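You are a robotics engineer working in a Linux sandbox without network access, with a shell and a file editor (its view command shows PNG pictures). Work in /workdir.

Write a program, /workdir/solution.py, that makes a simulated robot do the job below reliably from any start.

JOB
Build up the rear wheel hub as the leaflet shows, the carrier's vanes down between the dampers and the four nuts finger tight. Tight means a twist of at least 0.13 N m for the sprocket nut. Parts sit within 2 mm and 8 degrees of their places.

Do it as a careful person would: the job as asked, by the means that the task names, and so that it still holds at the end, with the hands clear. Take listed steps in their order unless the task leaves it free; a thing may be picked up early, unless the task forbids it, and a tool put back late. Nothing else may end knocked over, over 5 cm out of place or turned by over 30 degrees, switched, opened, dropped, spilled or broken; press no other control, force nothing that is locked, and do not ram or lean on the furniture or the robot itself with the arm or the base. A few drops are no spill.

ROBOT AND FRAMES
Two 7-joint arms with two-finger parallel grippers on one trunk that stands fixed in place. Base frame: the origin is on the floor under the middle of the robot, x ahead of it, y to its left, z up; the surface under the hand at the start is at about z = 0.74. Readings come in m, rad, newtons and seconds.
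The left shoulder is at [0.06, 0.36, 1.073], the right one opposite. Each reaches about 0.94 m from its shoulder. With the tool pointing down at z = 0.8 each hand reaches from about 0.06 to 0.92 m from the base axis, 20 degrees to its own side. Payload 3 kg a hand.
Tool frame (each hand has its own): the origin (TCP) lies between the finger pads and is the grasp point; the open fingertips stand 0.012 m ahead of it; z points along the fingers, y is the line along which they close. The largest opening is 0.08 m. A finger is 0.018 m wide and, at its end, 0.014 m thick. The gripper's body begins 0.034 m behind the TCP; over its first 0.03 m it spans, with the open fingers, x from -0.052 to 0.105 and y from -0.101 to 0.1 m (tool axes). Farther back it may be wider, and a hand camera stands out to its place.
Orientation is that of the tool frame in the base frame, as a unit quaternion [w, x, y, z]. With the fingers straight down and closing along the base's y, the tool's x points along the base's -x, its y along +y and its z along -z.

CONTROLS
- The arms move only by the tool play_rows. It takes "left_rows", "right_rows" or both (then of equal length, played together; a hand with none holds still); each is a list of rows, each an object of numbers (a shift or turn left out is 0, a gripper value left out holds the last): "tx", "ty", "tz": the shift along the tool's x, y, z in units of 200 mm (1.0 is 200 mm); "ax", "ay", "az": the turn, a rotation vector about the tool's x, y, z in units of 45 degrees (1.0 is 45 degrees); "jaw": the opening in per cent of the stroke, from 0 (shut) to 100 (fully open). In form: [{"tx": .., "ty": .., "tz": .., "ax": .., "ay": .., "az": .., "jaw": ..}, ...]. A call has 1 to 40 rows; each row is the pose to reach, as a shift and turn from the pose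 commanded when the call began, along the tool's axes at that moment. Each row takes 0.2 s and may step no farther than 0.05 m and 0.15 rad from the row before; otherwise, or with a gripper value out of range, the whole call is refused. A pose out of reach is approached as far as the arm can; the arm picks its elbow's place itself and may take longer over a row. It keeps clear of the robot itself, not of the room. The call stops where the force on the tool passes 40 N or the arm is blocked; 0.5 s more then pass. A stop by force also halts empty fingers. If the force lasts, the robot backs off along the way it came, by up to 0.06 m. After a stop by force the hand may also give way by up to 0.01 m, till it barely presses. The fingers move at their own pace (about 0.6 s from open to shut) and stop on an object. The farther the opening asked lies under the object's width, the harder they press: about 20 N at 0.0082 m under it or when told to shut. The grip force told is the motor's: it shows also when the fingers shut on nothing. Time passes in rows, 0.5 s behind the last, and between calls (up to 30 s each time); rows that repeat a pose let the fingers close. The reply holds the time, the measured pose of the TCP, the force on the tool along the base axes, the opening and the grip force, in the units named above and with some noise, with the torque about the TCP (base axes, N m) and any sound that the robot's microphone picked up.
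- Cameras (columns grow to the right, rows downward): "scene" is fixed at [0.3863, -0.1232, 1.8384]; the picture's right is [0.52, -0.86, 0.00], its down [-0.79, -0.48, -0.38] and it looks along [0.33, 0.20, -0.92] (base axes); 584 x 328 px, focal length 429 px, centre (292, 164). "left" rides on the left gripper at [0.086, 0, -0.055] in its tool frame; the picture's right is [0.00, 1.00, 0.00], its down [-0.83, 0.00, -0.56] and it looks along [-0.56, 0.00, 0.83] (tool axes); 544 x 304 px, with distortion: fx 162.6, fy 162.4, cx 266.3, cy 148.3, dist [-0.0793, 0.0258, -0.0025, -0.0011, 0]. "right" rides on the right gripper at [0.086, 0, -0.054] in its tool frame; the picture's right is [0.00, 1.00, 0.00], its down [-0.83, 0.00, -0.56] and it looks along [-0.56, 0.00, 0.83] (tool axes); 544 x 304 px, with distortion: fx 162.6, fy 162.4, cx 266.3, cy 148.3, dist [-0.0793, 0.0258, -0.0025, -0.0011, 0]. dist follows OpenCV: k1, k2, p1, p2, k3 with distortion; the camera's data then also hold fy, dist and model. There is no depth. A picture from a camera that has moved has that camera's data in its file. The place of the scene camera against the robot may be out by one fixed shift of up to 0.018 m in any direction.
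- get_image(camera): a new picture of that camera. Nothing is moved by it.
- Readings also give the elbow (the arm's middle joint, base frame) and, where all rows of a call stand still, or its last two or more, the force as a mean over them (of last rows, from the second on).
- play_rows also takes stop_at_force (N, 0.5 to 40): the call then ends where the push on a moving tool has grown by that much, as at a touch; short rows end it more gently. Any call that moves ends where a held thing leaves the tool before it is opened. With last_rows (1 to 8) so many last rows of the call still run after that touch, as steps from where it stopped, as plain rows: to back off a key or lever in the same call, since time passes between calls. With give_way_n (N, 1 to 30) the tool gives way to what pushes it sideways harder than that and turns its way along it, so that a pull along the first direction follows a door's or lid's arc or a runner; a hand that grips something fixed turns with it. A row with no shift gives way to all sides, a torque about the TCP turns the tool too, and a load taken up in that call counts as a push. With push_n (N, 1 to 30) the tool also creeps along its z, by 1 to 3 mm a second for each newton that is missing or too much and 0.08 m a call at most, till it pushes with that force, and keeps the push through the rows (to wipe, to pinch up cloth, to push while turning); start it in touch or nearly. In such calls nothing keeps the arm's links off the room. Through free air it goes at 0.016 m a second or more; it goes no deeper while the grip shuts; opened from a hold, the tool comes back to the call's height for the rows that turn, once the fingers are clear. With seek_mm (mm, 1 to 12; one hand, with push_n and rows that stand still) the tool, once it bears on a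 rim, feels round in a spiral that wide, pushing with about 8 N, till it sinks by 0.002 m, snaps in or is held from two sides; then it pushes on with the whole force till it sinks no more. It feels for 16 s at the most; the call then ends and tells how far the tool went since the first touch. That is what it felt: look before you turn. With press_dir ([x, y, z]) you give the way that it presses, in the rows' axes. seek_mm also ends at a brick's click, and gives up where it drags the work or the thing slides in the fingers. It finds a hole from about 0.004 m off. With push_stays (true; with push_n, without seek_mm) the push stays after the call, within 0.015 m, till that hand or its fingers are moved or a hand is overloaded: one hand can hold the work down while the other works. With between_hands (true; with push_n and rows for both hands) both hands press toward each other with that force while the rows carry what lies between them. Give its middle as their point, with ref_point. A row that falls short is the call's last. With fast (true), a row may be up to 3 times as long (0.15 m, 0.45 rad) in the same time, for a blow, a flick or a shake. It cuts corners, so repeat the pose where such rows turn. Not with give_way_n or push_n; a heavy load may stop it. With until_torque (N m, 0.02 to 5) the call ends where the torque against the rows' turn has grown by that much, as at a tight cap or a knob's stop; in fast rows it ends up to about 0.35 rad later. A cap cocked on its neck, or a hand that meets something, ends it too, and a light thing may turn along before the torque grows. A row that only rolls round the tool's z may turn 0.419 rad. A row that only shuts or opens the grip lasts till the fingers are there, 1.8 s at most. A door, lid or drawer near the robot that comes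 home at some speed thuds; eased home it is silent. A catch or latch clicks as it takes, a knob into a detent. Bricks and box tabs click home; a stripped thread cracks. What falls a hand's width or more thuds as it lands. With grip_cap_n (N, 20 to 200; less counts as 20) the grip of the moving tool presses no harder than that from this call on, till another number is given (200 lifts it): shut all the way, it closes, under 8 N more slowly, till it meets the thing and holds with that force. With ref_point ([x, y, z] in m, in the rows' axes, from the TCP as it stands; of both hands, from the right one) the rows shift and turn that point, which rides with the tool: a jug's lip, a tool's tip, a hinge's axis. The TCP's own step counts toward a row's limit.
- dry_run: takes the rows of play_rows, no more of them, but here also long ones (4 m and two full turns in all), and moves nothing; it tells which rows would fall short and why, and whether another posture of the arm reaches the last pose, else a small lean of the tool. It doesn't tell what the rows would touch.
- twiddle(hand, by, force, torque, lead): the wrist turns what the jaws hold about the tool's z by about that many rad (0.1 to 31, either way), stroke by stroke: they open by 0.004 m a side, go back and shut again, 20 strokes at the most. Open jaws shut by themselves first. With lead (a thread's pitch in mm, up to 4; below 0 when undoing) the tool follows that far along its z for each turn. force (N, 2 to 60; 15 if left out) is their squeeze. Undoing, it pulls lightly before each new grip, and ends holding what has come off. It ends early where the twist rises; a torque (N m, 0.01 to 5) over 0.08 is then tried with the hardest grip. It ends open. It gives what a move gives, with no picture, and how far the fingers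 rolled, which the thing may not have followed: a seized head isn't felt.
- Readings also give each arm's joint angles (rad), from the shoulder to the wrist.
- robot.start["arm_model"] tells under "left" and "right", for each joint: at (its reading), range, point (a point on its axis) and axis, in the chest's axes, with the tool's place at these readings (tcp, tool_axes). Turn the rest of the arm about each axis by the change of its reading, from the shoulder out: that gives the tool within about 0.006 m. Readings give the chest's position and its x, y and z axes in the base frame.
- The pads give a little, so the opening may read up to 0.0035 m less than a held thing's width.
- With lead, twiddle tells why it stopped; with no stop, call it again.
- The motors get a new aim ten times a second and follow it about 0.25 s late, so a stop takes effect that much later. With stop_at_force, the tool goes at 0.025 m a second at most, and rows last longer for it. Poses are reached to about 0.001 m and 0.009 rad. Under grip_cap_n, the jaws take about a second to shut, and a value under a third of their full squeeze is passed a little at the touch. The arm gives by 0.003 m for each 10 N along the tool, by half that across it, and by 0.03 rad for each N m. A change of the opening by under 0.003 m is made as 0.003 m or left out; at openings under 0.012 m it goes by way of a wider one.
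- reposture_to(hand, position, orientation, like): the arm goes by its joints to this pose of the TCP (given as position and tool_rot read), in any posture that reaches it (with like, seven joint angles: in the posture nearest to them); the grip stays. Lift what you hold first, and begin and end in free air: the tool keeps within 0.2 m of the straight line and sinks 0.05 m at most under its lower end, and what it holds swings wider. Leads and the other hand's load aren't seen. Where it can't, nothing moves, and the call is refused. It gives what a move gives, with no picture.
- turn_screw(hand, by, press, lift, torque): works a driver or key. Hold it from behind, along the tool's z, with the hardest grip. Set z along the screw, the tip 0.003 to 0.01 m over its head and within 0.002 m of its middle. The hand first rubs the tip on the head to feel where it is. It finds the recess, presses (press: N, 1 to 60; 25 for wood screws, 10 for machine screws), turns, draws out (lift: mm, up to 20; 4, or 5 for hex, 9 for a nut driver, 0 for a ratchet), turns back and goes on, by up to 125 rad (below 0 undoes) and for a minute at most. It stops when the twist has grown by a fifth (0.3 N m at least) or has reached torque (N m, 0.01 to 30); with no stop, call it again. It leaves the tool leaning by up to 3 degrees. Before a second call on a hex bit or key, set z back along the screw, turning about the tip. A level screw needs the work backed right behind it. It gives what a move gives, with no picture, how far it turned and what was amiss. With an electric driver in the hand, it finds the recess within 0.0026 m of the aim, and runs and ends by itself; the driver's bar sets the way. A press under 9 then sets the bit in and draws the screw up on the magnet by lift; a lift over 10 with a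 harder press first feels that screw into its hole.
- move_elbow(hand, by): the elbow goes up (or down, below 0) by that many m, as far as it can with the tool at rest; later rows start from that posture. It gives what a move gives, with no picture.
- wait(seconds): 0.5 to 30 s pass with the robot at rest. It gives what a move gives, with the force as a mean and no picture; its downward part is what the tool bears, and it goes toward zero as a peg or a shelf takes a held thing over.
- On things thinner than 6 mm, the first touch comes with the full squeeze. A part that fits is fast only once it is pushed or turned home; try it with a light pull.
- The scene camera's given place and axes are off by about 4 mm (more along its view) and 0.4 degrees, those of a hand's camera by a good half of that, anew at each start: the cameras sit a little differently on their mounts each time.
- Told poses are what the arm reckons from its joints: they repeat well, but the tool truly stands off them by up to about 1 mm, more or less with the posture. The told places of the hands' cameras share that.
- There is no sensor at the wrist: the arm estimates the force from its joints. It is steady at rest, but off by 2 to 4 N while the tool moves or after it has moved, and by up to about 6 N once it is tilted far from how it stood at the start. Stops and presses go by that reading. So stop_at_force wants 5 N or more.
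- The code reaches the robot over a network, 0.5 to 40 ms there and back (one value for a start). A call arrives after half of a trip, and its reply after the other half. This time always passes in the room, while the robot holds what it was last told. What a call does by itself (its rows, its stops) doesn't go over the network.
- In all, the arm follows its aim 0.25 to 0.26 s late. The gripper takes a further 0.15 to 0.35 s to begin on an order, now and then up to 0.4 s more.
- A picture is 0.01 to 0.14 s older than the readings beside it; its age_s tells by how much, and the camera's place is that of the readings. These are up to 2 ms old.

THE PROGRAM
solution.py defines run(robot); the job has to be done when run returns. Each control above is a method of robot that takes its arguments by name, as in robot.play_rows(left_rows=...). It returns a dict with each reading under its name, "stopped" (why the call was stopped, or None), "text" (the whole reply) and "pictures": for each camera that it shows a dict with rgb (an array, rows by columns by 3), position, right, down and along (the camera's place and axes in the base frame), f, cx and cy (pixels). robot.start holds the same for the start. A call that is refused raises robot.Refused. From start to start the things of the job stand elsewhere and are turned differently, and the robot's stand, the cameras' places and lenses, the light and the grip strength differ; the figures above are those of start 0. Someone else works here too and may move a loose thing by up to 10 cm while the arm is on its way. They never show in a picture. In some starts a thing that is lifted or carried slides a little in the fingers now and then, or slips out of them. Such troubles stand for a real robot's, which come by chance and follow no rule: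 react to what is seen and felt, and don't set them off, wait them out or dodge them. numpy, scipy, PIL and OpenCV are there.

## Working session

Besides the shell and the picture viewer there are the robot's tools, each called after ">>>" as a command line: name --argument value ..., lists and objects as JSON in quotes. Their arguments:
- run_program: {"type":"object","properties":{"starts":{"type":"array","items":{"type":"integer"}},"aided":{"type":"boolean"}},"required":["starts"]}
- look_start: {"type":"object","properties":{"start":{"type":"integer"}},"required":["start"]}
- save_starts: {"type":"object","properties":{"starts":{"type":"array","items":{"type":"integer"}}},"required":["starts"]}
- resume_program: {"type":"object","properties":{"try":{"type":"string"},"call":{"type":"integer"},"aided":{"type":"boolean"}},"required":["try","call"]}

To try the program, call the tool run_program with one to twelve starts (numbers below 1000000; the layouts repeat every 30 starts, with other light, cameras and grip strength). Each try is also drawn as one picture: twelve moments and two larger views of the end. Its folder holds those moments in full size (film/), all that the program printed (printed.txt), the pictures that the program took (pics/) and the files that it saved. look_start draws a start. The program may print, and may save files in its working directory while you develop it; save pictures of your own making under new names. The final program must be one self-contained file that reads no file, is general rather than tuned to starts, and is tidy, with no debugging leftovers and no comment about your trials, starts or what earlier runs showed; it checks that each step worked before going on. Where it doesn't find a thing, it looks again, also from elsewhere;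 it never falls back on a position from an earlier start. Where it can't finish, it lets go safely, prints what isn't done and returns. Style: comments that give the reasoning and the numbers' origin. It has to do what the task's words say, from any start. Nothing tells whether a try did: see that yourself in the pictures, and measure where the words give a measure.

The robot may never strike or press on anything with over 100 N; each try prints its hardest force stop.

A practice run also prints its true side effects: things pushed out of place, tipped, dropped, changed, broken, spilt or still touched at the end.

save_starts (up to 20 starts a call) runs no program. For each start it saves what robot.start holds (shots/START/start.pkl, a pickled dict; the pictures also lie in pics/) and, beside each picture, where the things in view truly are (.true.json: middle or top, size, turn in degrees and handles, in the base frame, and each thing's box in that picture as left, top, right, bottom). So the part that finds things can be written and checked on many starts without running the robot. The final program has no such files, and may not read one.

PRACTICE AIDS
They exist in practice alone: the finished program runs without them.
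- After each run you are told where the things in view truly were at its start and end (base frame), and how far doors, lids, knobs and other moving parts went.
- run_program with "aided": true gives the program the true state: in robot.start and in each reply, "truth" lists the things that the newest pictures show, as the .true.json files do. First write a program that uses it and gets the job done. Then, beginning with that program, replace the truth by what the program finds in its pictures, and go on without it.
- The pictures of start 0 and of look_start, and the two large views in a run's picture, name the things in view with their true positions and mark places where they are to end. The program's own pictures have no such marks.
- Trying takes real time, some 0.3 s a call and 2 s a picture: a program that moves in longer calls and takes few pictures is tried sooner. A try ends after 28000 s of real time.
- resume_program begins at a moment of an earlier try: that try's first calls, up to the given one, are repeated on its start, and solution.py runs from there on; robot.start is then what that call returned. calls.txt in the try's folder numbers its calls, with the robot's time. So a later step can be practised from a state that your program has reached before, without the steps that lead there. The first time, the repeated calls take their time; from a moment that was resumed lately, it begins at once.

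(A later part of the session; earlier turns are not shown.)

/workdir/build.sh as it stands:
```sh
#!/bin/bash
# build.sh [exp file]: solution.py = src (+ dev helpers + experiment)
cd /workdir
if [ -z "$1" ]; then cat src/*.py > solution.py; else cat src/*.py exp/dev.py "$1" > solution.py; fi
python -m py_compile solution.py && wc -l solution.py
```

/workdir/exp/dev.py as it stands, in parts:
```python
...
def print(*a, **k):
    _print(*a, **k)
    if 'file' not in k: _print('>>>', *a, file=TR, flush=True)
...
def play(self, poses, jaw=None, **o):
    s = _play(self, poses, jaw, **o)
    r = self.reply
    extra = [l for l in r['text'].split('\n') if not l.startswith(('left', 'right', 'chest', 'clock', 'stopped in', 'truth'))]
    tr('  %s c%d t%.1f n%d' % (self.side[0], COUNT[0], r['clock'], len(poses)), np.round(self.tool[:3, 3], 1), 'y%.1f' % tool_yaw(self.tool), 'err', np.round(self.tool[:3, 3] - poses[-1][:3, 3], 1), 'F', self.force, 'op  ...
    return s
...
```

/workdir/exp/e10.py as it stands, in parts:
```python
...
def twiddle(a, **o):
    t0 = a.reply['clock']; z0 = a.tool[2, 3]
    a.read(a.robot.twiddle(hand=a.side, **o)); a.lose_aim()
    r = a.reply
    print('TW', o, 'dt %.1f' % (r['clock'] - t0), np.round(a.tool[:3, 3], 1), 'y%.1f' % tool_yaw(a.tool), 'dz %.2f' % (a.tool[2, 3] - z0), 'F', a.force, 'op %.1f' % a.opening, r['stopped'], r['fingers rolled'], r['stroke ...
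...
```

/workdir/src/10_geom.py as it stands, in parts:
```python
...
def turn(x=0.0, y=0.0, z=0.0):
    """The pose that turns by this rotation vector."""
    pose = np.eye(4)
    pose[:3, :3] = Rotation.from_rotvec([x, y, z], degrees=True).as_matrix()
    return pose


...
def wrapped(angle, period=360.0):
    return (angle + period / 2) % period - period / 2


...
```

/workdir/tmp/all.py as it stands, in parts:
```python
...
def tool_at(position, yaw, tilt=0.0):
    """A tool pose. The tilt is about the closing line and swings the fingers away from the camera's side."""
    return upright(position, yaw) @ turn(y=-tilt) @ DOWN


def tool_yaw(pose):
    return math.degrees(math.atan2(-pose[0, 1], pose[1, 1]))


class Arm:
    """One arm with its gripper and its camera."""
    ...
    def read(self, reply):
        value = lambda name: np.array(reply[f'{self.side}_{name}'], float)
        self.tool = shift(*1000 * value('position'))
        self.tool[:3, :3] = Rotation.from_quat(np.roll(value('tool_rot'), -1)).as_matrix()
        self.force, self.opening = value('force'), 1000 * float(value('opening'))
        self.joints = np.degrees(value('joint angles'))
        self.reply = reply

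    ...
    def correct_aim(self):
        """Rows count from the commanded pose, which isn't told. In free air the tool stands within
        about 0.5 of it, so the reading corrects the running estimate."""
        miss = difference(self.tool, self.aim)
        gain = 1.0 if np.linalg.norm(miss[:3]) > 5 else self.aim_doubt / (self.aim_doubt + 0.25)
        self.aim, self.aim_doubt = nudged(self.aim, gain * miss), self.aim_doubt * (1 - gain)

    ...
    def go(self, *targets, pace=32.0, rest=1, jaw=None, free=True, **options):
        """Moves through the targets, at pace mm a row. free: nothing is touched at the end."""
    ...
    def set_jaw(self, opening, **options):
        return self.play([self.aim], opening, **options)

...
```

```bash
cd /workdir && ls runs | tail -20; grep -n '== fit' runs/027_start54/trace.txt; ls runs/027_start54; cat runs/027_start54/printed.txt | head -30
```

```text
024_start0
024_start20
024_start5
024_start6
025_start0
025_start20
025_start5
025_start6
026_start36
026_start38
026_start50
026_start52
027_start34
027_start49
027_start54
027_start58
027_start59
027_start60
027_start63
027_start65
123:== fit bearing [0. 0. 7.] call 59 real 207 loose hub0 bea1 dam8 car1 spr1 was4 nut4 col1
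158:== fit damper [41. 17.  9.] call 79 real 230 loose hub0 bea0 dam8 car1 spr1 was4 nut4 col1
195:== fit damper [ 41. -17.   9.] call 101 real 252 loose hub0 bea0 dam7 car1 spr1 was4 nut4 col1
233:== fit damper [17. 41.  9.] call 124 real 277 loose hub0 bea0 dam6 car1 spr1 was4 nut4 col1
274:== fit damper [ 17. -41.   9.] call 150 real 301 loose hub0 bea0 dam5 car1 spr1 was4 nut4 col1
314:== fit damper [-17.  41.   9.] call 175 real 324 loose hub0 bea0 dam4 car1 spr1 was4 nut4 col1
354:== fit damper [-17. -41.   9.] call 200 real 348 loose hub0 bea0 dam3 car1 spr1 was4 nut4 col1
392:== fit damper [-41.  17.   9.] call 223 real 373 loose hub0 bea0 dam2 car1 spr1 was4 nut4 col1
433:== fit damper [-41. -17.   9.] call 249 real 400 loose hub0 bea0 dam1 car1 spr1 was4 nut4 col1
474:== fit carrier [ 0.  0. 16.] call 275 real 427 loose hub0 bea0 dam0 car1 spr1 was4 nut4 col1
511:== fit sprocket [ 0.  0. 22.] call 299 real 460 loose hub0 bea0 dam0 car0 spr1 was4 nut4 col1
555:== fit washer [54.  0. 26.] call 327 real 497 loose hub0 bea0 dam0 car0 spr0 was4 nut4 col1
597:== fit washer [ 0. 54. 26.] call 352 real 533 loose hub0 bea0 dam0 car0 spr0 was3 nut4 col1
636:== fit washer [-54.   0.  26.] call 374 real 565 loose hub0 bea0 dam0 car0 spr0 was2 nut4 col1
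675:== fit washer [ -0. -54.  26.] call 396 real 594 loose hub0 bea0 dam0 car0 spr0 was1 nut4 col1
725:== fit nut [54.  0. 37.] call 426 real 653 loose hub0 bea0 dam0 car0 spr0 was0 nut4 col1
832:== fit nut [ 0. 54. 37.] call 519 real 825 loose hub0 bea0 dam0 car0 spr0 was0 nut3 col1
940:== fit nut [-54.   0.  37.] call 613 real 956 loose hub0 bea0 dam0 car0 spr0 was0 nut2 col1
1049:== fit nut [ -0. -54.  37.] call 708 real 1100 loose hub0 bea0 dam0 car0 spr0 was0 nut1 col1
1158:== fit collar [ 0.  0. 51.] call 803 real 1230 loose hub0 bea0 dam0 car0 spr0 was0 nut0 col1
calls.txt
film
film.png
fits.pkl
log.pkl
pics
printed.txt
solution.py
states.pkl
trace.txt
The hub is built up and the nuts are tight.
real 1257 s, sim 1259 s, 828 calls, 120 looks
```

```bash
cd /workdir && n=$(grep -n '== fit nut' runs/027_start54/trace.txt | head -1 | cut -d: -f1); sed -n "$n,$((n+125))p" runs/027_start54/trace.txt | cut -c1-200
```

```text
== fit nut [54.  0. 37.] call 426 real 653 loose hub0 bea0 dam0 car0 spr0 was0 nut4 col1
  l c427 t684.0 n2 [ 637.2 -164.7  903. ] y-38.4 err [-0.1  0.3 -0.2] F [-1.1  0.8  0.2] op 13.8/0   
  l c428 t687.3 n14 [783.6  55.3 817.4] y-0.8 err [-0.5  1.  -1.2] F [-0.9  0.2 -1.2] op 79.6/0   
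 look 95 take call 429
   fit#403 nut examine [95] [764.67  54.94 755.82] yaw -1.81 lean [ 0.03 -0.  ] q 0.97
   fit#404 nut examine [95] [766.14  54.9  753.15] yaw -1.17 lean [0.04 0.  ] q 0.97
  l c430 t689.4 n4 [764.7  54.5 784.8] y-1.6 err [ 0.  -0.4  0.5] F [-1.4 -0.6 -0.3] op 32.6/0   
 look 96 take call 431
   fit#405 nut examine [95, 96] [764.71  54.8  755.86] yaw -0.98 lean [ 0.05 -0.  ] q 0.90
   fit#406 nut examine [95, 96] [765.28  54.81 755.06] yaw -0.68 lean [ 0.03 -0.  ] q 0.93
  l c432 t692.0 n10 [765.1  54.5 758.5] y-0.6 err [-0.2 -0.3 -0.1] F [ 0.4 -1.   1.5] op 32.6/0 {'stop_at_force': 7}  
   lower -> -0.06
  l c433 t693.1 n1 [765.1  54.5 758.4] y-0.6 err [-0.1 -0.2 -0.1] F [ 0.3 -1.2  1.7] op 16.6/24   
 look 97 take call 434
   fit#407 nut see_load [97] [0.44 0.22 0.53] yaw -0.00 lean [0.17 0.18] q 0.89
  l c435 t694.3 n3 [764.6  54.5 783.3] y-0.6 err [-0.6 -0.2 -0.2] F [-0.7 -0.5 -2.4] op 16.6/23   
  l c436 t695.8 n5 [764.9  54.5 928.1] y-0.6 err [-0.3 -0.2 -0.1] F [ 0.4 -0.7 -0.1] op 16.6/24   
  l c437 t698.2 n9 [ 697.1 -119.1  927.3] y-8.3 err [-0.4 -0.3 -0.9] F [-0.4  0.4 -0.5] op 16.6/24   
 look 98 sight call 438
   fit#408 nut see_load [98] [-0.    0.    0.11] yaw -0.00 lean [-0.01 -0.08] q 0.82
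   fit#409 sprocket see_hub [98] [ 644.65 -110.84  830.19] yaw 82.66 lean [ 0.06 -0.02] q 0.93
  l c439 t699.5 n3 [ 697.6 -117.6  868.4] y-7.3 err [-0.   0.3  0.3] F [ 0.4  0.1 -0.5] op 16.6/24   
 look 99 sight call 440
   fit#410 nut see_load [99] [-0.    0.01 -0.02] yaw -0.00 lean [-0.04 -0.08] q 0.76
   fit#411 sprocket see_hub [99] [ 644.61 -110.55  830.53] yaw 82.66 lean [-0.12  0.2 ] q 0.90
  l c441 t700.7 n2 [ 697.8 -117.6  863.6] y-7.3 err [0.1 0.1 0.5] F [-0.8 -0.7  0.4] op 16.6/24   
  l c442 t702.2 n5 [ 698.2 -117.9  855.8] y-7.3 err [ 0.5 -0.2 -1. ] F [ 1.1 -1.5 -0.4] op 16.6/24 {'stop_at_force': 7}  
   lower -> -1.02
  l c443 t703.1 n2 [ 698.1 -117.9  855.9] y-7.3 err [ 0.4 -0.2 -0.1] F [ 0.7 -1.1 -0.8] op 16.6/24   
  l c444 t705.2 n8 [ 696.6 -118.   854.9] y172.5 err [-1.1 -0.3 -0.4] F [-2.2  0.6  0.6] op 16.6/24   
  l c445 t706.7 n1 [ 697.7 -117.5  854.9] y172.5 err [ 0.   0.2 -0.4] F [-1.5 -1.2 -0.3] op 24.6/0   
  l c446 t708.9 n8 [ 698.1 -117.1  855.1] y-6.9 err [ 0.4  0.6 -0.2] F [-1.4 -1.6  0. ] op 24.6/0   
  l c447 t709.6 n1 [ 698.7 -117.6  857.2] y-7.2 err [ 0.4 -0.1  0.3] F [-0.7  0.2 -0.6] op 24.6/0   
  l c448 t710.7 n1 [ 697.8 -118.2  857.1] y-7.2 err [-0.5 -0.7  0.2] F [-2.7  0.1 -0.5] op 16.5/24   
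  l c449 t712.8 n8 [ 697.7 -118.2  856.4] y172.3 err [-0.6 -0.7  0.3] F [-5.4  0.3  0.9] op 16.6/24   
  l c450 t714.0 n1 [ 698.2 -117.9  856.8] y172.7 err [-0.1 -0.4  0.7] F [-1.1 -0.6 -0.4] op 24.4/0   
  l c451 t716.1 n8 [ 697.6 -118.   856.2] y-7.1 err [-0.7 -0.5  0.1] F [-0.4 -0.4 -0.9] op 24.4/0   
  l c452 t716.8 n1 [ 698.8 -117.5  856.4] y-7.5 err [0.5 0.  0.3] F [-1.6 -0.4 -0.6] op 24.4/0   
  l c453 t717.9 n1 [ 698.5 -118.   856.3] y-7.6 err [ 0.2 -0.5  0.2] F [-2.3 -2.3 -0.6] op 16.5/24   
  l c454 t720.0 n8 [ 696.9 -117.6  855.4] y172.2 err [-1.4 -0.1  0. ] F [-7.2  0.4  1.7] op 16.5/24   
  l c455 t722.0 n1 [ 696.7 -117.6  855.5] y172.0 err [-1.6 -0.1  0.1] F [-0.6 -0.3  0.2] op 24.4/0   
  l c456 t724.2 n8 [ 698.3 -117.8  855.6] y-7.1 err [-0.  -0.3  0.2] F [-0.9 -0.1 -0.3] op 24.4/0   
  l c457 t724.9 n1 [ 698.4 -117.8  855.6] y-7.5 err [ 0.1 -0.3  0.2] F [-0.7  0.3  0.2] op 24.4/0   
  l c458 t726.0 n1 [ 698.3 -117.8  855.6] y-7.5 err [-0.  -0.3  0.2] F [-0.6  0.3  0. ] op 16.6/25   
  l c459 t728.3 n8 [ 697.1 -117.7  854.7] y172.2 err [-1.2 -0.2  0.1] F [-7.5  3.1  0.9] op 16.5/24   
  l c460 t730.2 n1 [ 697.1 -117.7  854.8] y172.0 err [-1.2 -0.2  0.2] F [-1.  -0.2 -0.5] op 24.4/0   
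  l c461 t732.4 n8 [ 698.4 -117.8  854.7] y-7.1 err [ 0.1 -0.3  0.1] F [-1.3 -0.9 -0.4] op 24.4/0   
  l c462 t733.1 n1 [ 698.6 -117.8  855.2] y-7.6 err [ 0.3 -0.3  0.6] F [-2.  -0.7 -0.1] op 24.4/0   
  l c463 t734.2 n1 [ 698.8 -117.9  855.2] y-7.6 err [ 0.5 -0.4  0.6] F [ 1.4 -3.1 -1. ] op 16.6/24   
  l c464 t736.3 n8 [ 696.8 -117.5  854.5] y172.2 err [-1.5  0.   0.6] F [-8.3  2.6  2.3] op 16.6/24   
  l c465 t738.6 n1 [ 696.7 -117.4  854.6] y172.0 err [-1.6  0.1  0.7] F [ 1.1 -1.2 -1.4] op 24.4/0   
  l c466 t740.7 n8 [ 698.9 -117.4  853.7] y-7.2 err [ 0.6  0.1 -0.2] F [-1.  -1.1 -0.9] op 24.4/0   
  l c467 t741.4 n1 [ 698.6 -117.5  853.6] y-7.7 err [ 0.3  0.  -0.3] F [-1.  -1.3 -1.7] op 24.4/0   
  l c468 t742.5 n1 [ 698.4 -117.8  853.7] y-7.7 err [ 0.1 -0.3 -0.2] F [-0.8 -1.2 -0.2] op 16.6/24   
  l c469 t744.7 n8 [ 696.9 -117.5  853. ] y171.9 err [-1.4  0.  -0.1] F [-4.2 -1.5  0.9] op 16.5/24   
  l c470 t746.1 n1 [ 698.3 -118.   853.1] y172.4 err [-0.  -0.5 -0. ] F [-0.7 -1.  -1.2] op 24.4/0   
  l c471 t748.2 n8 [ 698.5 -117.4  852.5] y-7.2 err [ 0.2  0.1 -0.6] F [-1.  -0.4 -0.7] op 24.4/0   
  l c472 t748.9 n1 [ 698.6 -117.6  853.8] y-7.6 err [ 0.3 -0.1  0.7] F [-1.7  0.8 -0.6] op 24.4/0   
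  l c473 t750.0 n1 [ 698.6 -117.8  853.7] y-7.6 err [ 0.3 -0.3  0.6] F [-1.7  0.1 -0.5] op 16.6/24   
  l c474 t752.2 n8 [ 696.6 -117.7  853. ] y172.0 err [-1.7 -0.2  0.6] F [-4.1 -0.5  2.9] op 16.5/24   
  l c475 t754.0 n1 [ 696.6 -117.7  853. ] y171.9 err [-1.7 -0.2  0.6] F [-0.5 -1.5  0.3] op 24.4/0   
  l c476 t756.1 n8 [ 698.2 -117.4  852.2] y-7.3 err [-0.1  0.1 -0.2] F [-0.1  0.1 -0.8] op 24.4/0   
  l c477 t756.9 n1 [ 698.1 -117.3  852.3] y-7.9 err [-0.2  0.2 -0.1] F [ 0.  -0.2 -0.4] op 24.4/0   
  l c478 t758.0 n1 [ 697.9 -117.6  852.3] y-7.9 err [-0.4 -0.1 -0.1] F [-0.4 -1.9 -0.5] op 16.6/24   
  l c479 t760.1 n8 [ 697.3 -117.7  851.7] y171.9 err [-1.  -0.2  0.1] F [-3.4 -1.7 -0.3] op 16.5/24   
  l c480 t761.2 n1 [ 698.  -117.2  851.6] y172.4 err [-0.3  0.3 -0. ] F [-0.9 -1.5  0.7] op 24.4/0   
  l c481 t763.3 n8 [ 698.2 -117.3  851.7] y-7.1 err [-0.1  0.2  0.1] F [-0.4 -0.5 -0.2] op 24.4/0   
  l c482 t764.0 n1 [ 697.8 -117.5  851.7] y-7.7 err [-0.5  0.   0.1] F [-0.6 -0.6  0.1] op 24.4/0   
  l c483 t765.2 n1 [ 697.8 -117.7  851.7] y-7.7 err [-0.5 -0.2  0.1] F [-0.9 -0.9  0.2] op 16.5/24   
  l c484 t767.3 n8 [ 697.4 -117.7  850.9] y171.9 err [-0.9 -0.2  0. ] F [-5.3 -0.9 -0.2] op 16.6/24   
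  l c485 t768.7 n1 [ 698.3 -117.3  850.9] y172.3 err [-0.   0.2  0. ] F [-1.2 -1.7 -0.4] op 24.6/0   
  l c486 t770.8 n8 [ 698.9 -116.6  850.9] y-7.2 err [0.6 0.9 0. ] F [-1.3 -0.2  0.4] op 24.6/0   
  l c487 t771.5 n1 [ 697.6 -118.   851.2] y-7.8 err [-0.7 -0.5  0.3] F [-1.3 -1.  -1.4] op 24.6/0   
  l c488 t772.7 n1 [ 697.6 -118.1  851.2] y-7.8 err [-0.7 -0.6  0.3] F [-1.3 -1.  -1.5] op 16.5/24   
  l c489 t774.6 n7 [ 697.8 -118.1  850.7] y-158.1 err [-0.5 -0.6  0.5] F [-0.9 -0.8 -0.4] op 16.5/24   
  l c490 t775.5 n2 [ 697.6 -117.9  850.5] y172.3 err [-0.7 -0.4  0.4] F [-0.7 -1.5 -0.6] op 16.5/24   
  l c491 t776.9 n1 [ 697.6 -117.9  850.4] y172.3 err [-0.7 -0.4  0.3] F [-0.6 -1.3 -0.7] op 24.4/0   
  l c492 t779.1 n8 [ 697.5 -118.4  850.9] y-7.7 err [-0.8 -0.9  0.8] F [-1.3  0.  -0.9] op 24.4/0   
  l c493 t780.0 n1 [ 698.7 -117.6  849.6] y-7.6 err [ 0.4 -0.1 -0.5] F [-2.3 -1.   0.3] op 24.4/0   
  l c494 t781.1 n1 [ 698.7 -117.8  849.9] y-7.6 err [ 0.4 -0.3 -0.2] F [-2.  -1.3  0.9] op 16.5/24   
  l c495 t783.0 n7 [ 696.7 -118.1  849.3] y-157.9 err [-1.6 -0.6 -0.2] F [-5.3  0.7  0.1] op 16.5/24   
  l c496 t784.0 n2 [ 696.8 -117.7  849.2] y171.9 err [-1.5 -0.2 -0.2] F [-7.7  2.3  2.6] op 16.6/24   
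  l c497 t785.6 n1 [ 696.7 -117.7  849.2] y171.7 err [-1.6 -0.2 -0.2] F [-0.7 -0.6  1.7] op 24.4/0   
  l c498 t787.7 n8 [ 698.5 -118.2  849.3] y-7.0 err [ 0.2 -0.7 -0.1] F [-1.4 -1.   0.1] op 24.4/0   
  l c499 t788.4 n1 [ 698.6 -117.8  848.7] y-7.5 err [ 0.3 -0.3 -0.7] F [-0.3 -1.2  0.1] op 24.4/0   
  l c500 t789.5 n1 [ 698.6 -117.8  848.8] y-8.0 err [ 0.3 -0.3 -0.6] F [-0.6 -0.7  0.3] op 16.6/24   
  l c501 t791.4 n7 [ 696.8 -118.   848.3] y-158.3 err [-1.5 -0.5 -0.4] F [-6.   1.1  1. ] op 16.6/24   
  l c502 t792.4 n2 [ 696.9 -117.7  848.3] y171.9 err [-1.4 -0.2 -0.3] F [-3.6 -2.5  0.5] op 16.6/24   
  l c503 t793.3 n1 [ 698.  -117.2  848.1] y172.2 err [-0.3  0.3 -0.5] F [-1.4 -0.9 -0.6] op 24.6/0   
  l c504 t795.4 n8 [ 698.8 -117.7  848.4] y-7.3 err [ 0.5 -0.2 -0.2] F [-2.1 -0.2 -0.7] op 24.6/0   
  l c505 t796.1 n1 [ 699.  -117.5  848.4] y-8.0 err [ 0.7  0.  -0.2] F [-1.3 -0.1 -1.1] op 24.6/0   
  l c506 t797.2 n1 [ 697.9 -117.8  848.5] y-8.0 err [-0.4 -0.3 -0.1] F [-2.4 -0.2 -0.5] op 16.5/24   
  l c507 t799.2 n7 [ 698.7 -118.4  848.7] y-158.2 err [ 0.4 -0.9  0.7] F [ 1.5 -3.9  0.8] op 17.7/24   
  l c508 t800.1 n2 [ 697.7 -118.7  848.5] y171.7 err [-0.6 -1.2  0.6] F [-2.3 -3.6 -0.1] op 18.6/24   
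  l c509 t801.5 n1 [ 698.4 -117.1  847.7] y172.4 err [ 0.1  0.4 -0.2] F [-1.5 -1.9 -1.4] op 24.4/0   
  l c510 t803.6 n8 [ 698.  -117.1  847.5] y-7.5 err [-0.3  0.4 -0.4] F [-2.3 -1.  -0.9] op 24.4/0   
  l c511 t804.4 n1 [ 697.9 -117.3  848.9] y-8.0 err [-0.4  0.2  0.5] F [-1.4 -1.1 -1. ] op 24.4/0   
  l c512 t805.3 n1 [ 697.9 -117.6  849. ] y-8.0 err [-0.4 -0.1  0.6] F [-1.9 -2.  -0.2] op 18.5/24   
  l c513 t807.2 n7 [ 699.3 -117.9  848.8] y-158.1 err [ 1.  -0.4  1. ] F [ 1.1 -3.7 -1.4] op 17.7/24   
  l c514 t808.2 n2 [ 698.2 -119.   848.6] y172.0 err [-0.1 -1.5  0.9] F [-1.1 -4.4  1.7] op 18.6/24   
  l c515 t809.6 n1 [ 698.1 -117.3  848. ] y172.3 err [-0.2  0.2  0.3] F [-1.2 -1.1 -0.7] op 24.6/0   
  l c516 t810.8 n3 [ 698.4 -117.1  868.7] y172.3 err [ 0.1  0.4 -0.2] F [-1.4 -1.9 -1.4] op 24.6/0   
  l c517 t812.5 n4 [ 698.4 -117.   868.7] y172.3 err [ 0.1  0.5 -0.2] F [-1.4 -1.9 -1.2] op 12.6/0   
  l c518 t814.3 n9 [ 698.5 -117.7  857.4] y172.3 err [ 0.2 -0.2 12.5] F [-1.2 -0.4  3.1] op 12.5/0 {'stop_at_force': 7} stopped in row 6 (left hand): the force on the tool changed by as much as was as
  l c519 t815.4 n5 [ 698.6 -117.9  857.4] y172.3 err [ 0.3 -0.4 12.5] F [-1.3 -0.9  3.1] op 12.5/0 {'stop_at_force': 7} stopped in row 3 (left hand): the force on the tool changed by as much as was as
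   lower -> 12.50
   feel -> 0.50
== fit nut [ 0. 54. 37.] call 519 real 825 loose hub0 bea0 dam0 car0 spr0 was0 nut3 col1
  l c520 t816.4 n2 [ 697.4 -118.1  904.4] y172.3 err [-1.2 -0.2  1.2] F [-0.6 -1.3 -1.2] op 12.6/0   
  l c521 t820.9 n20 [785.7 178.  903.6] y-29.8 err [-1.4  0.1  0.4] F [-1.2 -2.  -0.9] op 79.7/0   
  l c522 t823.4 n10 [802.9 237.7 804.2] y1.5 err [-1.9  0.6  1.3] F [-1.3  0.  -1.3] op 79.7/0   
 look 100 take call 523
   fit#412 nut examine [100] [764.08 235.23 756.05] yaw -0.34 lean [-0.01 -0.01] q 0.92
   fit#413 nut examine [100] [765.04 235.18 753.85] yaw 0.42 lean [ 0.03 -0.01] q 0.88
  l c524 t825.0 n4 [763.9 235.  784.1] y-0.5 err [-0.2 -0.2 -0.4] F [ 1.4 -0.2  0.2] op 32.6/0   
 look 101 take call 525
   fit#414 nut examine [100, 101] [764.17 235.05 755.97] yaw 0.38 lean [ 0.03 -0.01] q 0.90
   fit#415 nut examine [100, 101] [764.44 235.05 755.54] yaw 0.36 lean [ 0.02 -0.  ] q 0.91
  l c526 t827.7 n10 [764.5 234.5 758.6] y0.7 err [ 0.1 -0.5 -0.4] F [-0.7 -0.4  0.5] op 32.6/0 {'stop_at_force': 7}  
   lower -> -0.44
  l c527 t828.8 n1 [764.5 234.5 758.5] y0.7 err [ 0.  -0.3 -0.4] F [-0.8 -0.4  0.5] op 16.6/24   
 look 102 take call 528
   fit#416 nut see_load [102] [0.33 0.12 0.24] yaw 0.00 lean [ 0.12 -0.06] q 1.00
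  l c529 t830.0 n3 [764.6 234.5 783.7] y0.7 err [ 0.1 -0.3 -0.2] F [-0.9  0.5 -1.9] op 16.6/24   
  l c530 t831.5 n5 [764.4 235.  927.5] y0.7 err [-0.1  0.2 -0.7] F [-0.9 -0.4 -1.1] op 16.6/24   
  l c531 t834.6 n13 [651.9 -57.4 928.6] y22.6 err [ 0.5 -0.2  0.4] F [-2.1 -0.3 -0.9] op 16.6/24   
```

```bash
cd /workdir && ls exp; grep -n '== fit nut\|== fit collar' runs/025_start0/trace.txt runs/026_start36/trace.txt; cat > exp/twist.py <<'EOF'


def body_(robot):
    arm = Arm(robot, 'left')
    def tq(tag):
        r = robot.wait(seconds=0.6); arm.read(r)
        print(tag, 'yaw %.1f' % tool_yaw(arm.tool), 'op %.1f' % arm.opening, 'T', r['left_wrist_torque'], 'F', r['left_force'], 'grip', r['left_grasp_force'])
    arm.play([arm.aim @ turn(z=-20 * k) for k in range(1, 7)])
    tq('open')
    # free-air zero while turning the tightening way
    for k in range(2):
        arm.play([arm.aim @ turn(z=3)]); tq('open, turned')
    arm.set_jaw(0); tq('shut')
    for k in range(22):
        arm.play([arm.aim @ turn(z=3)]); tq('turn %d' % k)
    arm.set_jaw(25); tq('open')
    r = robot.twiddle(hand='left', by=1.0, torque=0.14, lead=1.5)
    print(r['text'])
EOF
./build.sh exp/twist.py
```

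```text
dev.py
e1.py
e10.py
e11.py
e2.py
e3.py
e4.py
e5.py
e6.py
e7.py
e8.py
e9.py
none.py
runs/025_start0/trace.txt:642:== fit nut [54.  0. 36.] call 392 real 574 loose hub0 bea0 dam0 car0 spr0 was1 nut6 col1
runs/025_start0/trace.txt:747:== fit nut [ 0. 54. 36.] call 486 real 745 loose hub0 bea0 dam0 car0 spr0 was1 nut5 col1
runs/025_start0/trace.txt:850:== fit nut [-54.   0.  36.] call 578 real 877 loose hub0 bea0 dam0 car0 spr0 was1 nut4 col1
runs/025_start0/trace.txt:865:== fit nut [-54.   0.  36.] call 587 real 886 loose hub0 bea0 dam0 car0 spr0 was1 nut3 col1
runs/025_start0/trace.txt:876:== fit nut [-54.   0.  36.] call 594 real 892 loose hub0 bea0 dam0 car0 spr0 was1 nut2 col1
runs/025_start0/trace.txt:981:== fit nut [ -0. -54.  36.] call 688 real 1027 loose hub0 bea0 dam0 car0 spr0 was1 nut1 col1
runs/025_start0/trace.txt:1083:== fit collar [ 0.  0. 50.] call 779 real 1179 loose hub0 bea0 dam0 car0 spr0 was1 nut0 col1
runs/026_start36/trace.txt:680:== fit nut [54.  0. 37.] call 403 real 535 loose hub0 bea0 dam0 car0 spr0 was0 nut4 col0
runs/026_start36/trace.txt:697:== fit nut [54.  0. 37.] call 413 real 544 loose hub0 bea0 dam0 car0 spr0 was0 nut3 col0
runs/026_start36/trace.txt:801:== fit nut [ 0. 54. 37.] call 504 real 726 loose hub0 bea0 dam0 car0 spr0 was0 nut2 col0
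runs/026_start36/trace.txt:909:== fit nut [-54.   0.  37.] call 599 real 859 loose hub0 bea0 dam0 car0 spr0 was0 nut1 col0
runs/026_start36/trace.txt:1017:== fit nut [ -0. -54.  37.] call 694 real 994 loose hub0 bea0 dam0 car0 spr0 was0 nut0 col0
runs/026_start36/trace.txt:1038:== fit nut [ -0. -54.  37.] call 707 real 1005 loose hub0 bea0 dam0 car0 spr0 was0 nut0 col0
runs/026_start36/trace.txt:1145:== fit collar [ 0.  0. 51.] call 800 real 1148 loose hub0 bea0 dam0 car0 spr0 was0 nut0 col0
1437 solution.py
```

>>> resume_program --try "027_start54" --call 515 --aided true

```text
start 54: the program ran to its end; ended at 874 s after 57 calls; force stops 0; side effects: none; picture: runs/028_start54/film.png
truly, at the start (base frame, m): rear wheel hub middle [0.829, -0.131, 0.803], turned -97.0 degrees; wheel bearing middle [0.64, -0.439, 0.751], turned 66.0 degrees; rubber damper middle [0.627, 0.247, 0.756], turned 0.0 degrees; rubber damper middle [0.627, 0.179, 0.756], turned -6.0 degrees; rubber damper middle [0.627, 0.111, 0.756], turned 7.0 degrees; rubber damper middle [0.627, 0.043, 0.756], turned -2.0 degrees; rubber damper middle [0.695, 0.247, 0.756], turned 0.0 degrees; rubber damper middle [0.695, 0.179, 0.756], turned -6.0 degrees; rubber damper middle [0.695, 0.111, 0.756], turned 7.0 degrees; rubber damper middle [0.695, 0.043, 0.756], turned -2.0 degrees; sprocket carrier middle [0.656, -0.336, 0.767], turned -90.0 degrees; gold sprocket middle [0.786, -0.467, 0.767], turned -90.0 degrees; steel washer middle [0.825, 0.235, 0.753], turned -90.0 degrees; steel washer middle [0.825, 0.175, 0.753], turned -90.0 degrees; steel washer middle [0.825, 0.115, 0.753], turned -90.0 degrees; steel washer middle [0.825, 0.055, 0.753], turned -90.0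 degrees
truly, at the end (base frame, m): rear wheel hub middle [0.643, -0.111, 0.803], turned -98.0 degrees; rubber damper middle [0.654, -0.155, 0.804], turned -75.0 degrees; rubber damper middle [0.621, -0.15, 0.804], turned -120.0 degrees; sprocket carrier middle [0.643, -0.111, 0.823], turned -99.0 degrees; gold sprocket middle [0.644, -0.111, 0.827], turned -9.0 degrees; steel washer middle [0.697, -0.12, 0.831], turned -110.0 degrees; steel washer middle [0.652, -0.058, 0.831], turned -109.0 degrees; steel washer middle [0.59, -0.103, 0.831], turned -105.0 degrees; steel washer middle [0.635, -0.164, 0.831], turned -106.0 degrees; blue axle collar middle [0.82, -0.31, 0.751], turned -90.0 degrees; sprocket nut middle [0.764, 0.235, 0.749], turned -90.0 degrees; sprocket nut middle [0.781, 0.166, 0.749], turned 93.0 degrees; sprocket nut middle [0.763, 0.115, 0.749], turned -90.0 degrees; sprocket nut middle [0.696, -0.119, 0.838], turned -121.0 degrees; beige sprocket tray middle [0.73, -0.41, 0.755], turned -90.0 degrees; green damper tray middle [0.726, 0.145, 0.747], turned -90.0 degrees
yaw -85.7 op 16.6 T [0.14, 0.03, -0.02] F [-4.2, -1.8, -0.5] grip 24.4
turn 4 yaw -88.3 op 16.6 T [-0.04, -0.19, 0.19] F [-3.8, -3.0, -0.5] grip 23.7
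turn 5 yaw -91.3 op 16.9 T [-0.02, 0.08, 0.23] F [-1.7, -5.0, 0.0] grip 24.0
turn 6 yaw -94.5 op 17.2 T [-0.14, -0.02, 0.2] F [-3.4, -2.1, 0.0] grip 24.1
turn 7 yaw -97.3 op 17.4 T [-0.09, 0.09, 0.18] F [-3.5, -1.4, -0.4] grip 24.2
turn 8 yaw -100.4 op 17.7 T [0.03, 0.07, 0.27] F [-2.4, -3.1, -0.1] grip 23.9
turn 9 yaw -103.5 op 17.9 T [0.15, 0.02, 0.36] F [-2.4, -3.4, -1.1] grip 24.4
turn 10 yaw -106.3 op 18.2 T [0.21, 0.01, 0.36] F [-3.9, -1.0, -0.2] grip 23.8
turn 11 yaw -109.6 op 18.5 T [0.19, -0.01, 0.24] F [-5.1, -0.7, 0.6] grip 24.4
turn 12 yaw -112.4 op 18.6 T [0.0, -0.02, 0.22] F [-1.6, 0.0, -0.5] grip 23.9
turn 13 yaw -115.5 op 18.7 T [0.15, -0.14, 0.14] F [-1.0, -1.1, 0.8] grip 24.4
turn 14 yaw -118.7 op 18.9 T [0.15, -0.02, 0.2] F [-0.9, -0.7, -0.6] grip 24.1
turn 15 yaw -121.6 op 18.9 T [0.03, 0.02, 0.1] F [-0.4, -0.7, 0.8] grip 23.5
turn 16 yaw -124.7 op 18.9 T [0.05, -0.02, 0.05] F [-0.8, -0.4, -0.1] grip 24.0
turn 17 yaw -127.8 op 18.7 T [0.09, 0.04, 0.03] F [0.1, -1.3, -1.2] grip 24.5
turn 18 yaw -130.6 op 18.5 T [0.12, 0.14, -0.09] F [0.4, -0.9, 0.3] grip 23.8
turn 19 yaw -133.8 op 18.3 T [-0.01, -0.05, -0.01] F [-2.0, -0.1, -0.7] grip 24.2
turn 20 yaw -136.7 op 17.9 T [0.22, 0.08, -0.02] F [-1.1, -1.2, -0.3] grip 24.1
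turn 21 yaw -139.9 op 17.7 T [-0.09, -0.08, -0.02] F [-1.7, 0.1, -0.1] grip 24.1
open yaw -140.0 op 24.7 T [0.04, 0.1, 0.03] F [-1.6, -0.8, -0.5] grip 0.1
clock: 873.9
left_position: [0.6983, -0.1185, 0.8484]
left_tool_rot: [0.002, 0.969, 0.248, 0.001]
left_force: [-1.7, -0.7, -0.6]
left_mean force: [-1.76, -0.75, -0.55]
left_wrist_torque: [0.11, -0.02, 0.03]
left_opening: 0.0287
left_grasp_force: 0.0
left_joint angles: [0.494, 1.18, 0.33, 0.799, -0.328, 1.196, -1.895]
left_elbow: [0.3308, 0.1841, 1.121]
right_position: [0.5994, -0.4805, 0.9498]
right_tool_rot: [0.004, 0.0, 1.0, 0.001]
right_force: [0.3, 3.4, 1.2]
right_mean force: [0.34, 3.41, 1.28]
right_wrist_torque: [-0.46, 0.08, 0.11]
right_opening: 0.0798
right_grasp_force: 0.1
right_joint angles: [-0.164, 0.168, -0.056, 2.194, 0.017, 0.773, -0.232]
right_elbow: [0.1909, -0.3871, 1.3709]
chest position: [-0.0001, 0.0, 1.073]
chest axes: [[1.0, 0.0, 0.0], [0.0, 1.0, 0.0], [0.0, 0.0, 1.0]]
fingers rolled: 0.175
strokes: 2
stopped: the twist at the wrist rose to the torque asked for
real 642 s, sim 874 s, 57 calls, 0 looks
```

```bash
cd /workdir && cat > exp/twist.py <<'EOF'


def body_(robot):
    arm = Arm(robot, 'left')
    home = arm.aim.copy()
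    def spin(angle, step=23.5, **o):
        rows = math.ceil(abs(angle) / step)
        y0 = tool_yaw(arm.tool)
        s = arm.play([arm.aim @ turn(z=angle * k / rows) for k in range(1, rows + 1)], **o)
        if o: print(o, step, 'turned %.0f' % wrapped(y0 - tool_yaw(arm.tool)), 'op %.1f' % arm.opening, 'Tz', arm.reply['left_wrist_torque'][2], (s or '')[:70])
    def back(yaw):
        arm.set_jaw(25)
        spin(-((yaw - tool_yaw(arm.tool)) % 360)); arm.correct_aim(); arm.go(tool_at(home[:3, 3], yaw), rest=0); arm.set_jaw(0)
    for yaw, step in ((-8, 23.5), (-28, 23.5), (-48, 23.5), (-8, 8), (-28, 8), (-48, 8)):
        back(yaw); spin(90, step, until_torque=0.15)
    print('undo')
    for k in range(2):
        arm.set_jaw(25); arm.go(tool_at(home[:3, 3], -170)); arm.set_jaw(0); spin(-120, 8); print(arm.opening)
    for yaw, step in ((-50, 23.5), (-50, 8)):
        back(yaw); spin(60, step, until_torque=0.15)
EOF
./build.sh exp/twist.py
```

```text
1439 solution.py
```

>>> resume_program --try "027_start54" --call 515

```text
start 54: the program ran to its end; ended at 884 s after 50 calls; force stops 0; side effects: cd nut3 is still touched; picture: runs/029_start54/film.png
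truly, at the start (base frame, m): rear wheel hub middle [0.829, -0.131, 0.803], turned -97.0 degrees; wheel bearing middle [0.64, -0.439, 0.751], turned 66.0 degrees; rubber damper middle [0.627, 0.247, 0.756], turned 0.0 degrees; rubber damper middle [0.627, 0.179, 0.756], turned -6.0 degrees; rubber damper middle [0.627, 0.111, 0.756], turned 7.0 degrees; rubber damper middle [0.627, 0.043, 0.756], turned -2.0 degrees; rubber damper middle [0.695, 0.247, 0.756], turned 0.0 degrees; rubber damper middle [0.695, 0.179, 0.756], turned -6.0 degrees; rubber damper middle [0.695, 0.111, 0.756], turned 7.0 degrees; rubber damper middle [0.695, 0.043, 0.756], turned -2.0 degrees; sprocket carrier middle [0.656, -0.336, 0.767], turned -90.0 degrees; gold sprocket middle [0.786, -0.467, 0.767], turned -90.0 degrees; steel washer middle [0.825, 0.235, 0.753], turned -90.0 degrees; steel washer middle [0.825, 0.175, 0.753], turned -90.0 degrees; steel washer middle [0.825, 0.115, 0.753], turned -90.0 degrees; steel washer middle [0.825, 0.055, 0.753], turned -90.0 degrees
truly, at the end (base frame, m): rear wheel hub middle [0.643, -0.111, 0.803], turned -98.0 degrees; rubber damper middle [0.654, -0.155, 0.804], turned -75.0 degrees; rubber damper middle [0.621, -0.15, 0.804], turned -120.0 degrees; rubber damper middle [0.6, -0.122, 0.804], turned -165.0 degrees; sprocket carrier middle [0.644, -0.111, 0.823], turned -97.0 degrees; gold sprocket middle [0.644, -0.111, 0.827], turned -7.0 degrees; steel washer middle [0.697, -0.118, 0.831], turned -108.0 degrees; steel washer middle [0.65, -0.057, 0.831], turned -105.0 degrees; steel washer middle [0.591, -0.105, 0.831], turned -102.0 degrees; steel washer middle [0.638, -0.165, 0.831], turned -105.0 degrees; blue axle collar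 middle [0.82, -0.31, 0.751], turned -90.0 degrees; sprocket nut middle [0.764, 0.235, 0.749], turned -90.0 degrees; sprocket nut middle [0.781, 0.166, 0.749], turned 93.0 degrees; sprocket nut middle [0.763, 0.115, 0.749], turned -90.0 degrees; sprocket nut middle [0.697, -0.118, 0.839], turned -15.0 degrees; beige sprocket tray middle [0.73, -0.41, 0.755], turned -90.0 degrees
{'until_torque': 0.15} 23.5 turned 26 op 17.5 Tz 0.18 stopped in row 3 (left hand): the torque grew by the amount asked; the
{'until_torque': 0.15} 23.5 turned 3 op 16.6 Tz 0.36 stopped in row 2 (left hand): the torque grew by the amount asked; the
{'until_torque': 0.15} 23.5 turned 4 op 17.7 Tz 0.25 stopped in row 2 (left hand): the torque grew by the amount asked; the
{'until_torque': 0.15} 8 turned 22 op 16.6 Tz 0.26 stopped in row 5 (left hand): the torque grew by the amount asked; the
{'until_torque': 0.15} 8 turned 1 op 16.6 Tz 0.16 stopped in row 2 (left hand): the torque grew by the amount asked; the
{'until_torque': 0.15} 8 turned 1 op 17.0 Tz 0.21 stopped in row 2 (left hand): the torque grew by the amount asked; the
undo
16.6
16.5
{'until_torque': 0.15} 23.5 turned 60 op 16.5 Tz -0.06 
{'until_torque': 0.15} 8 turned 56 op 16.6 Tz 0.1 stopped in row 8 (left hand): the torque grew by the amount asked; the
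real 95 s, sim 884 s, 50 calls, 0 looks
```

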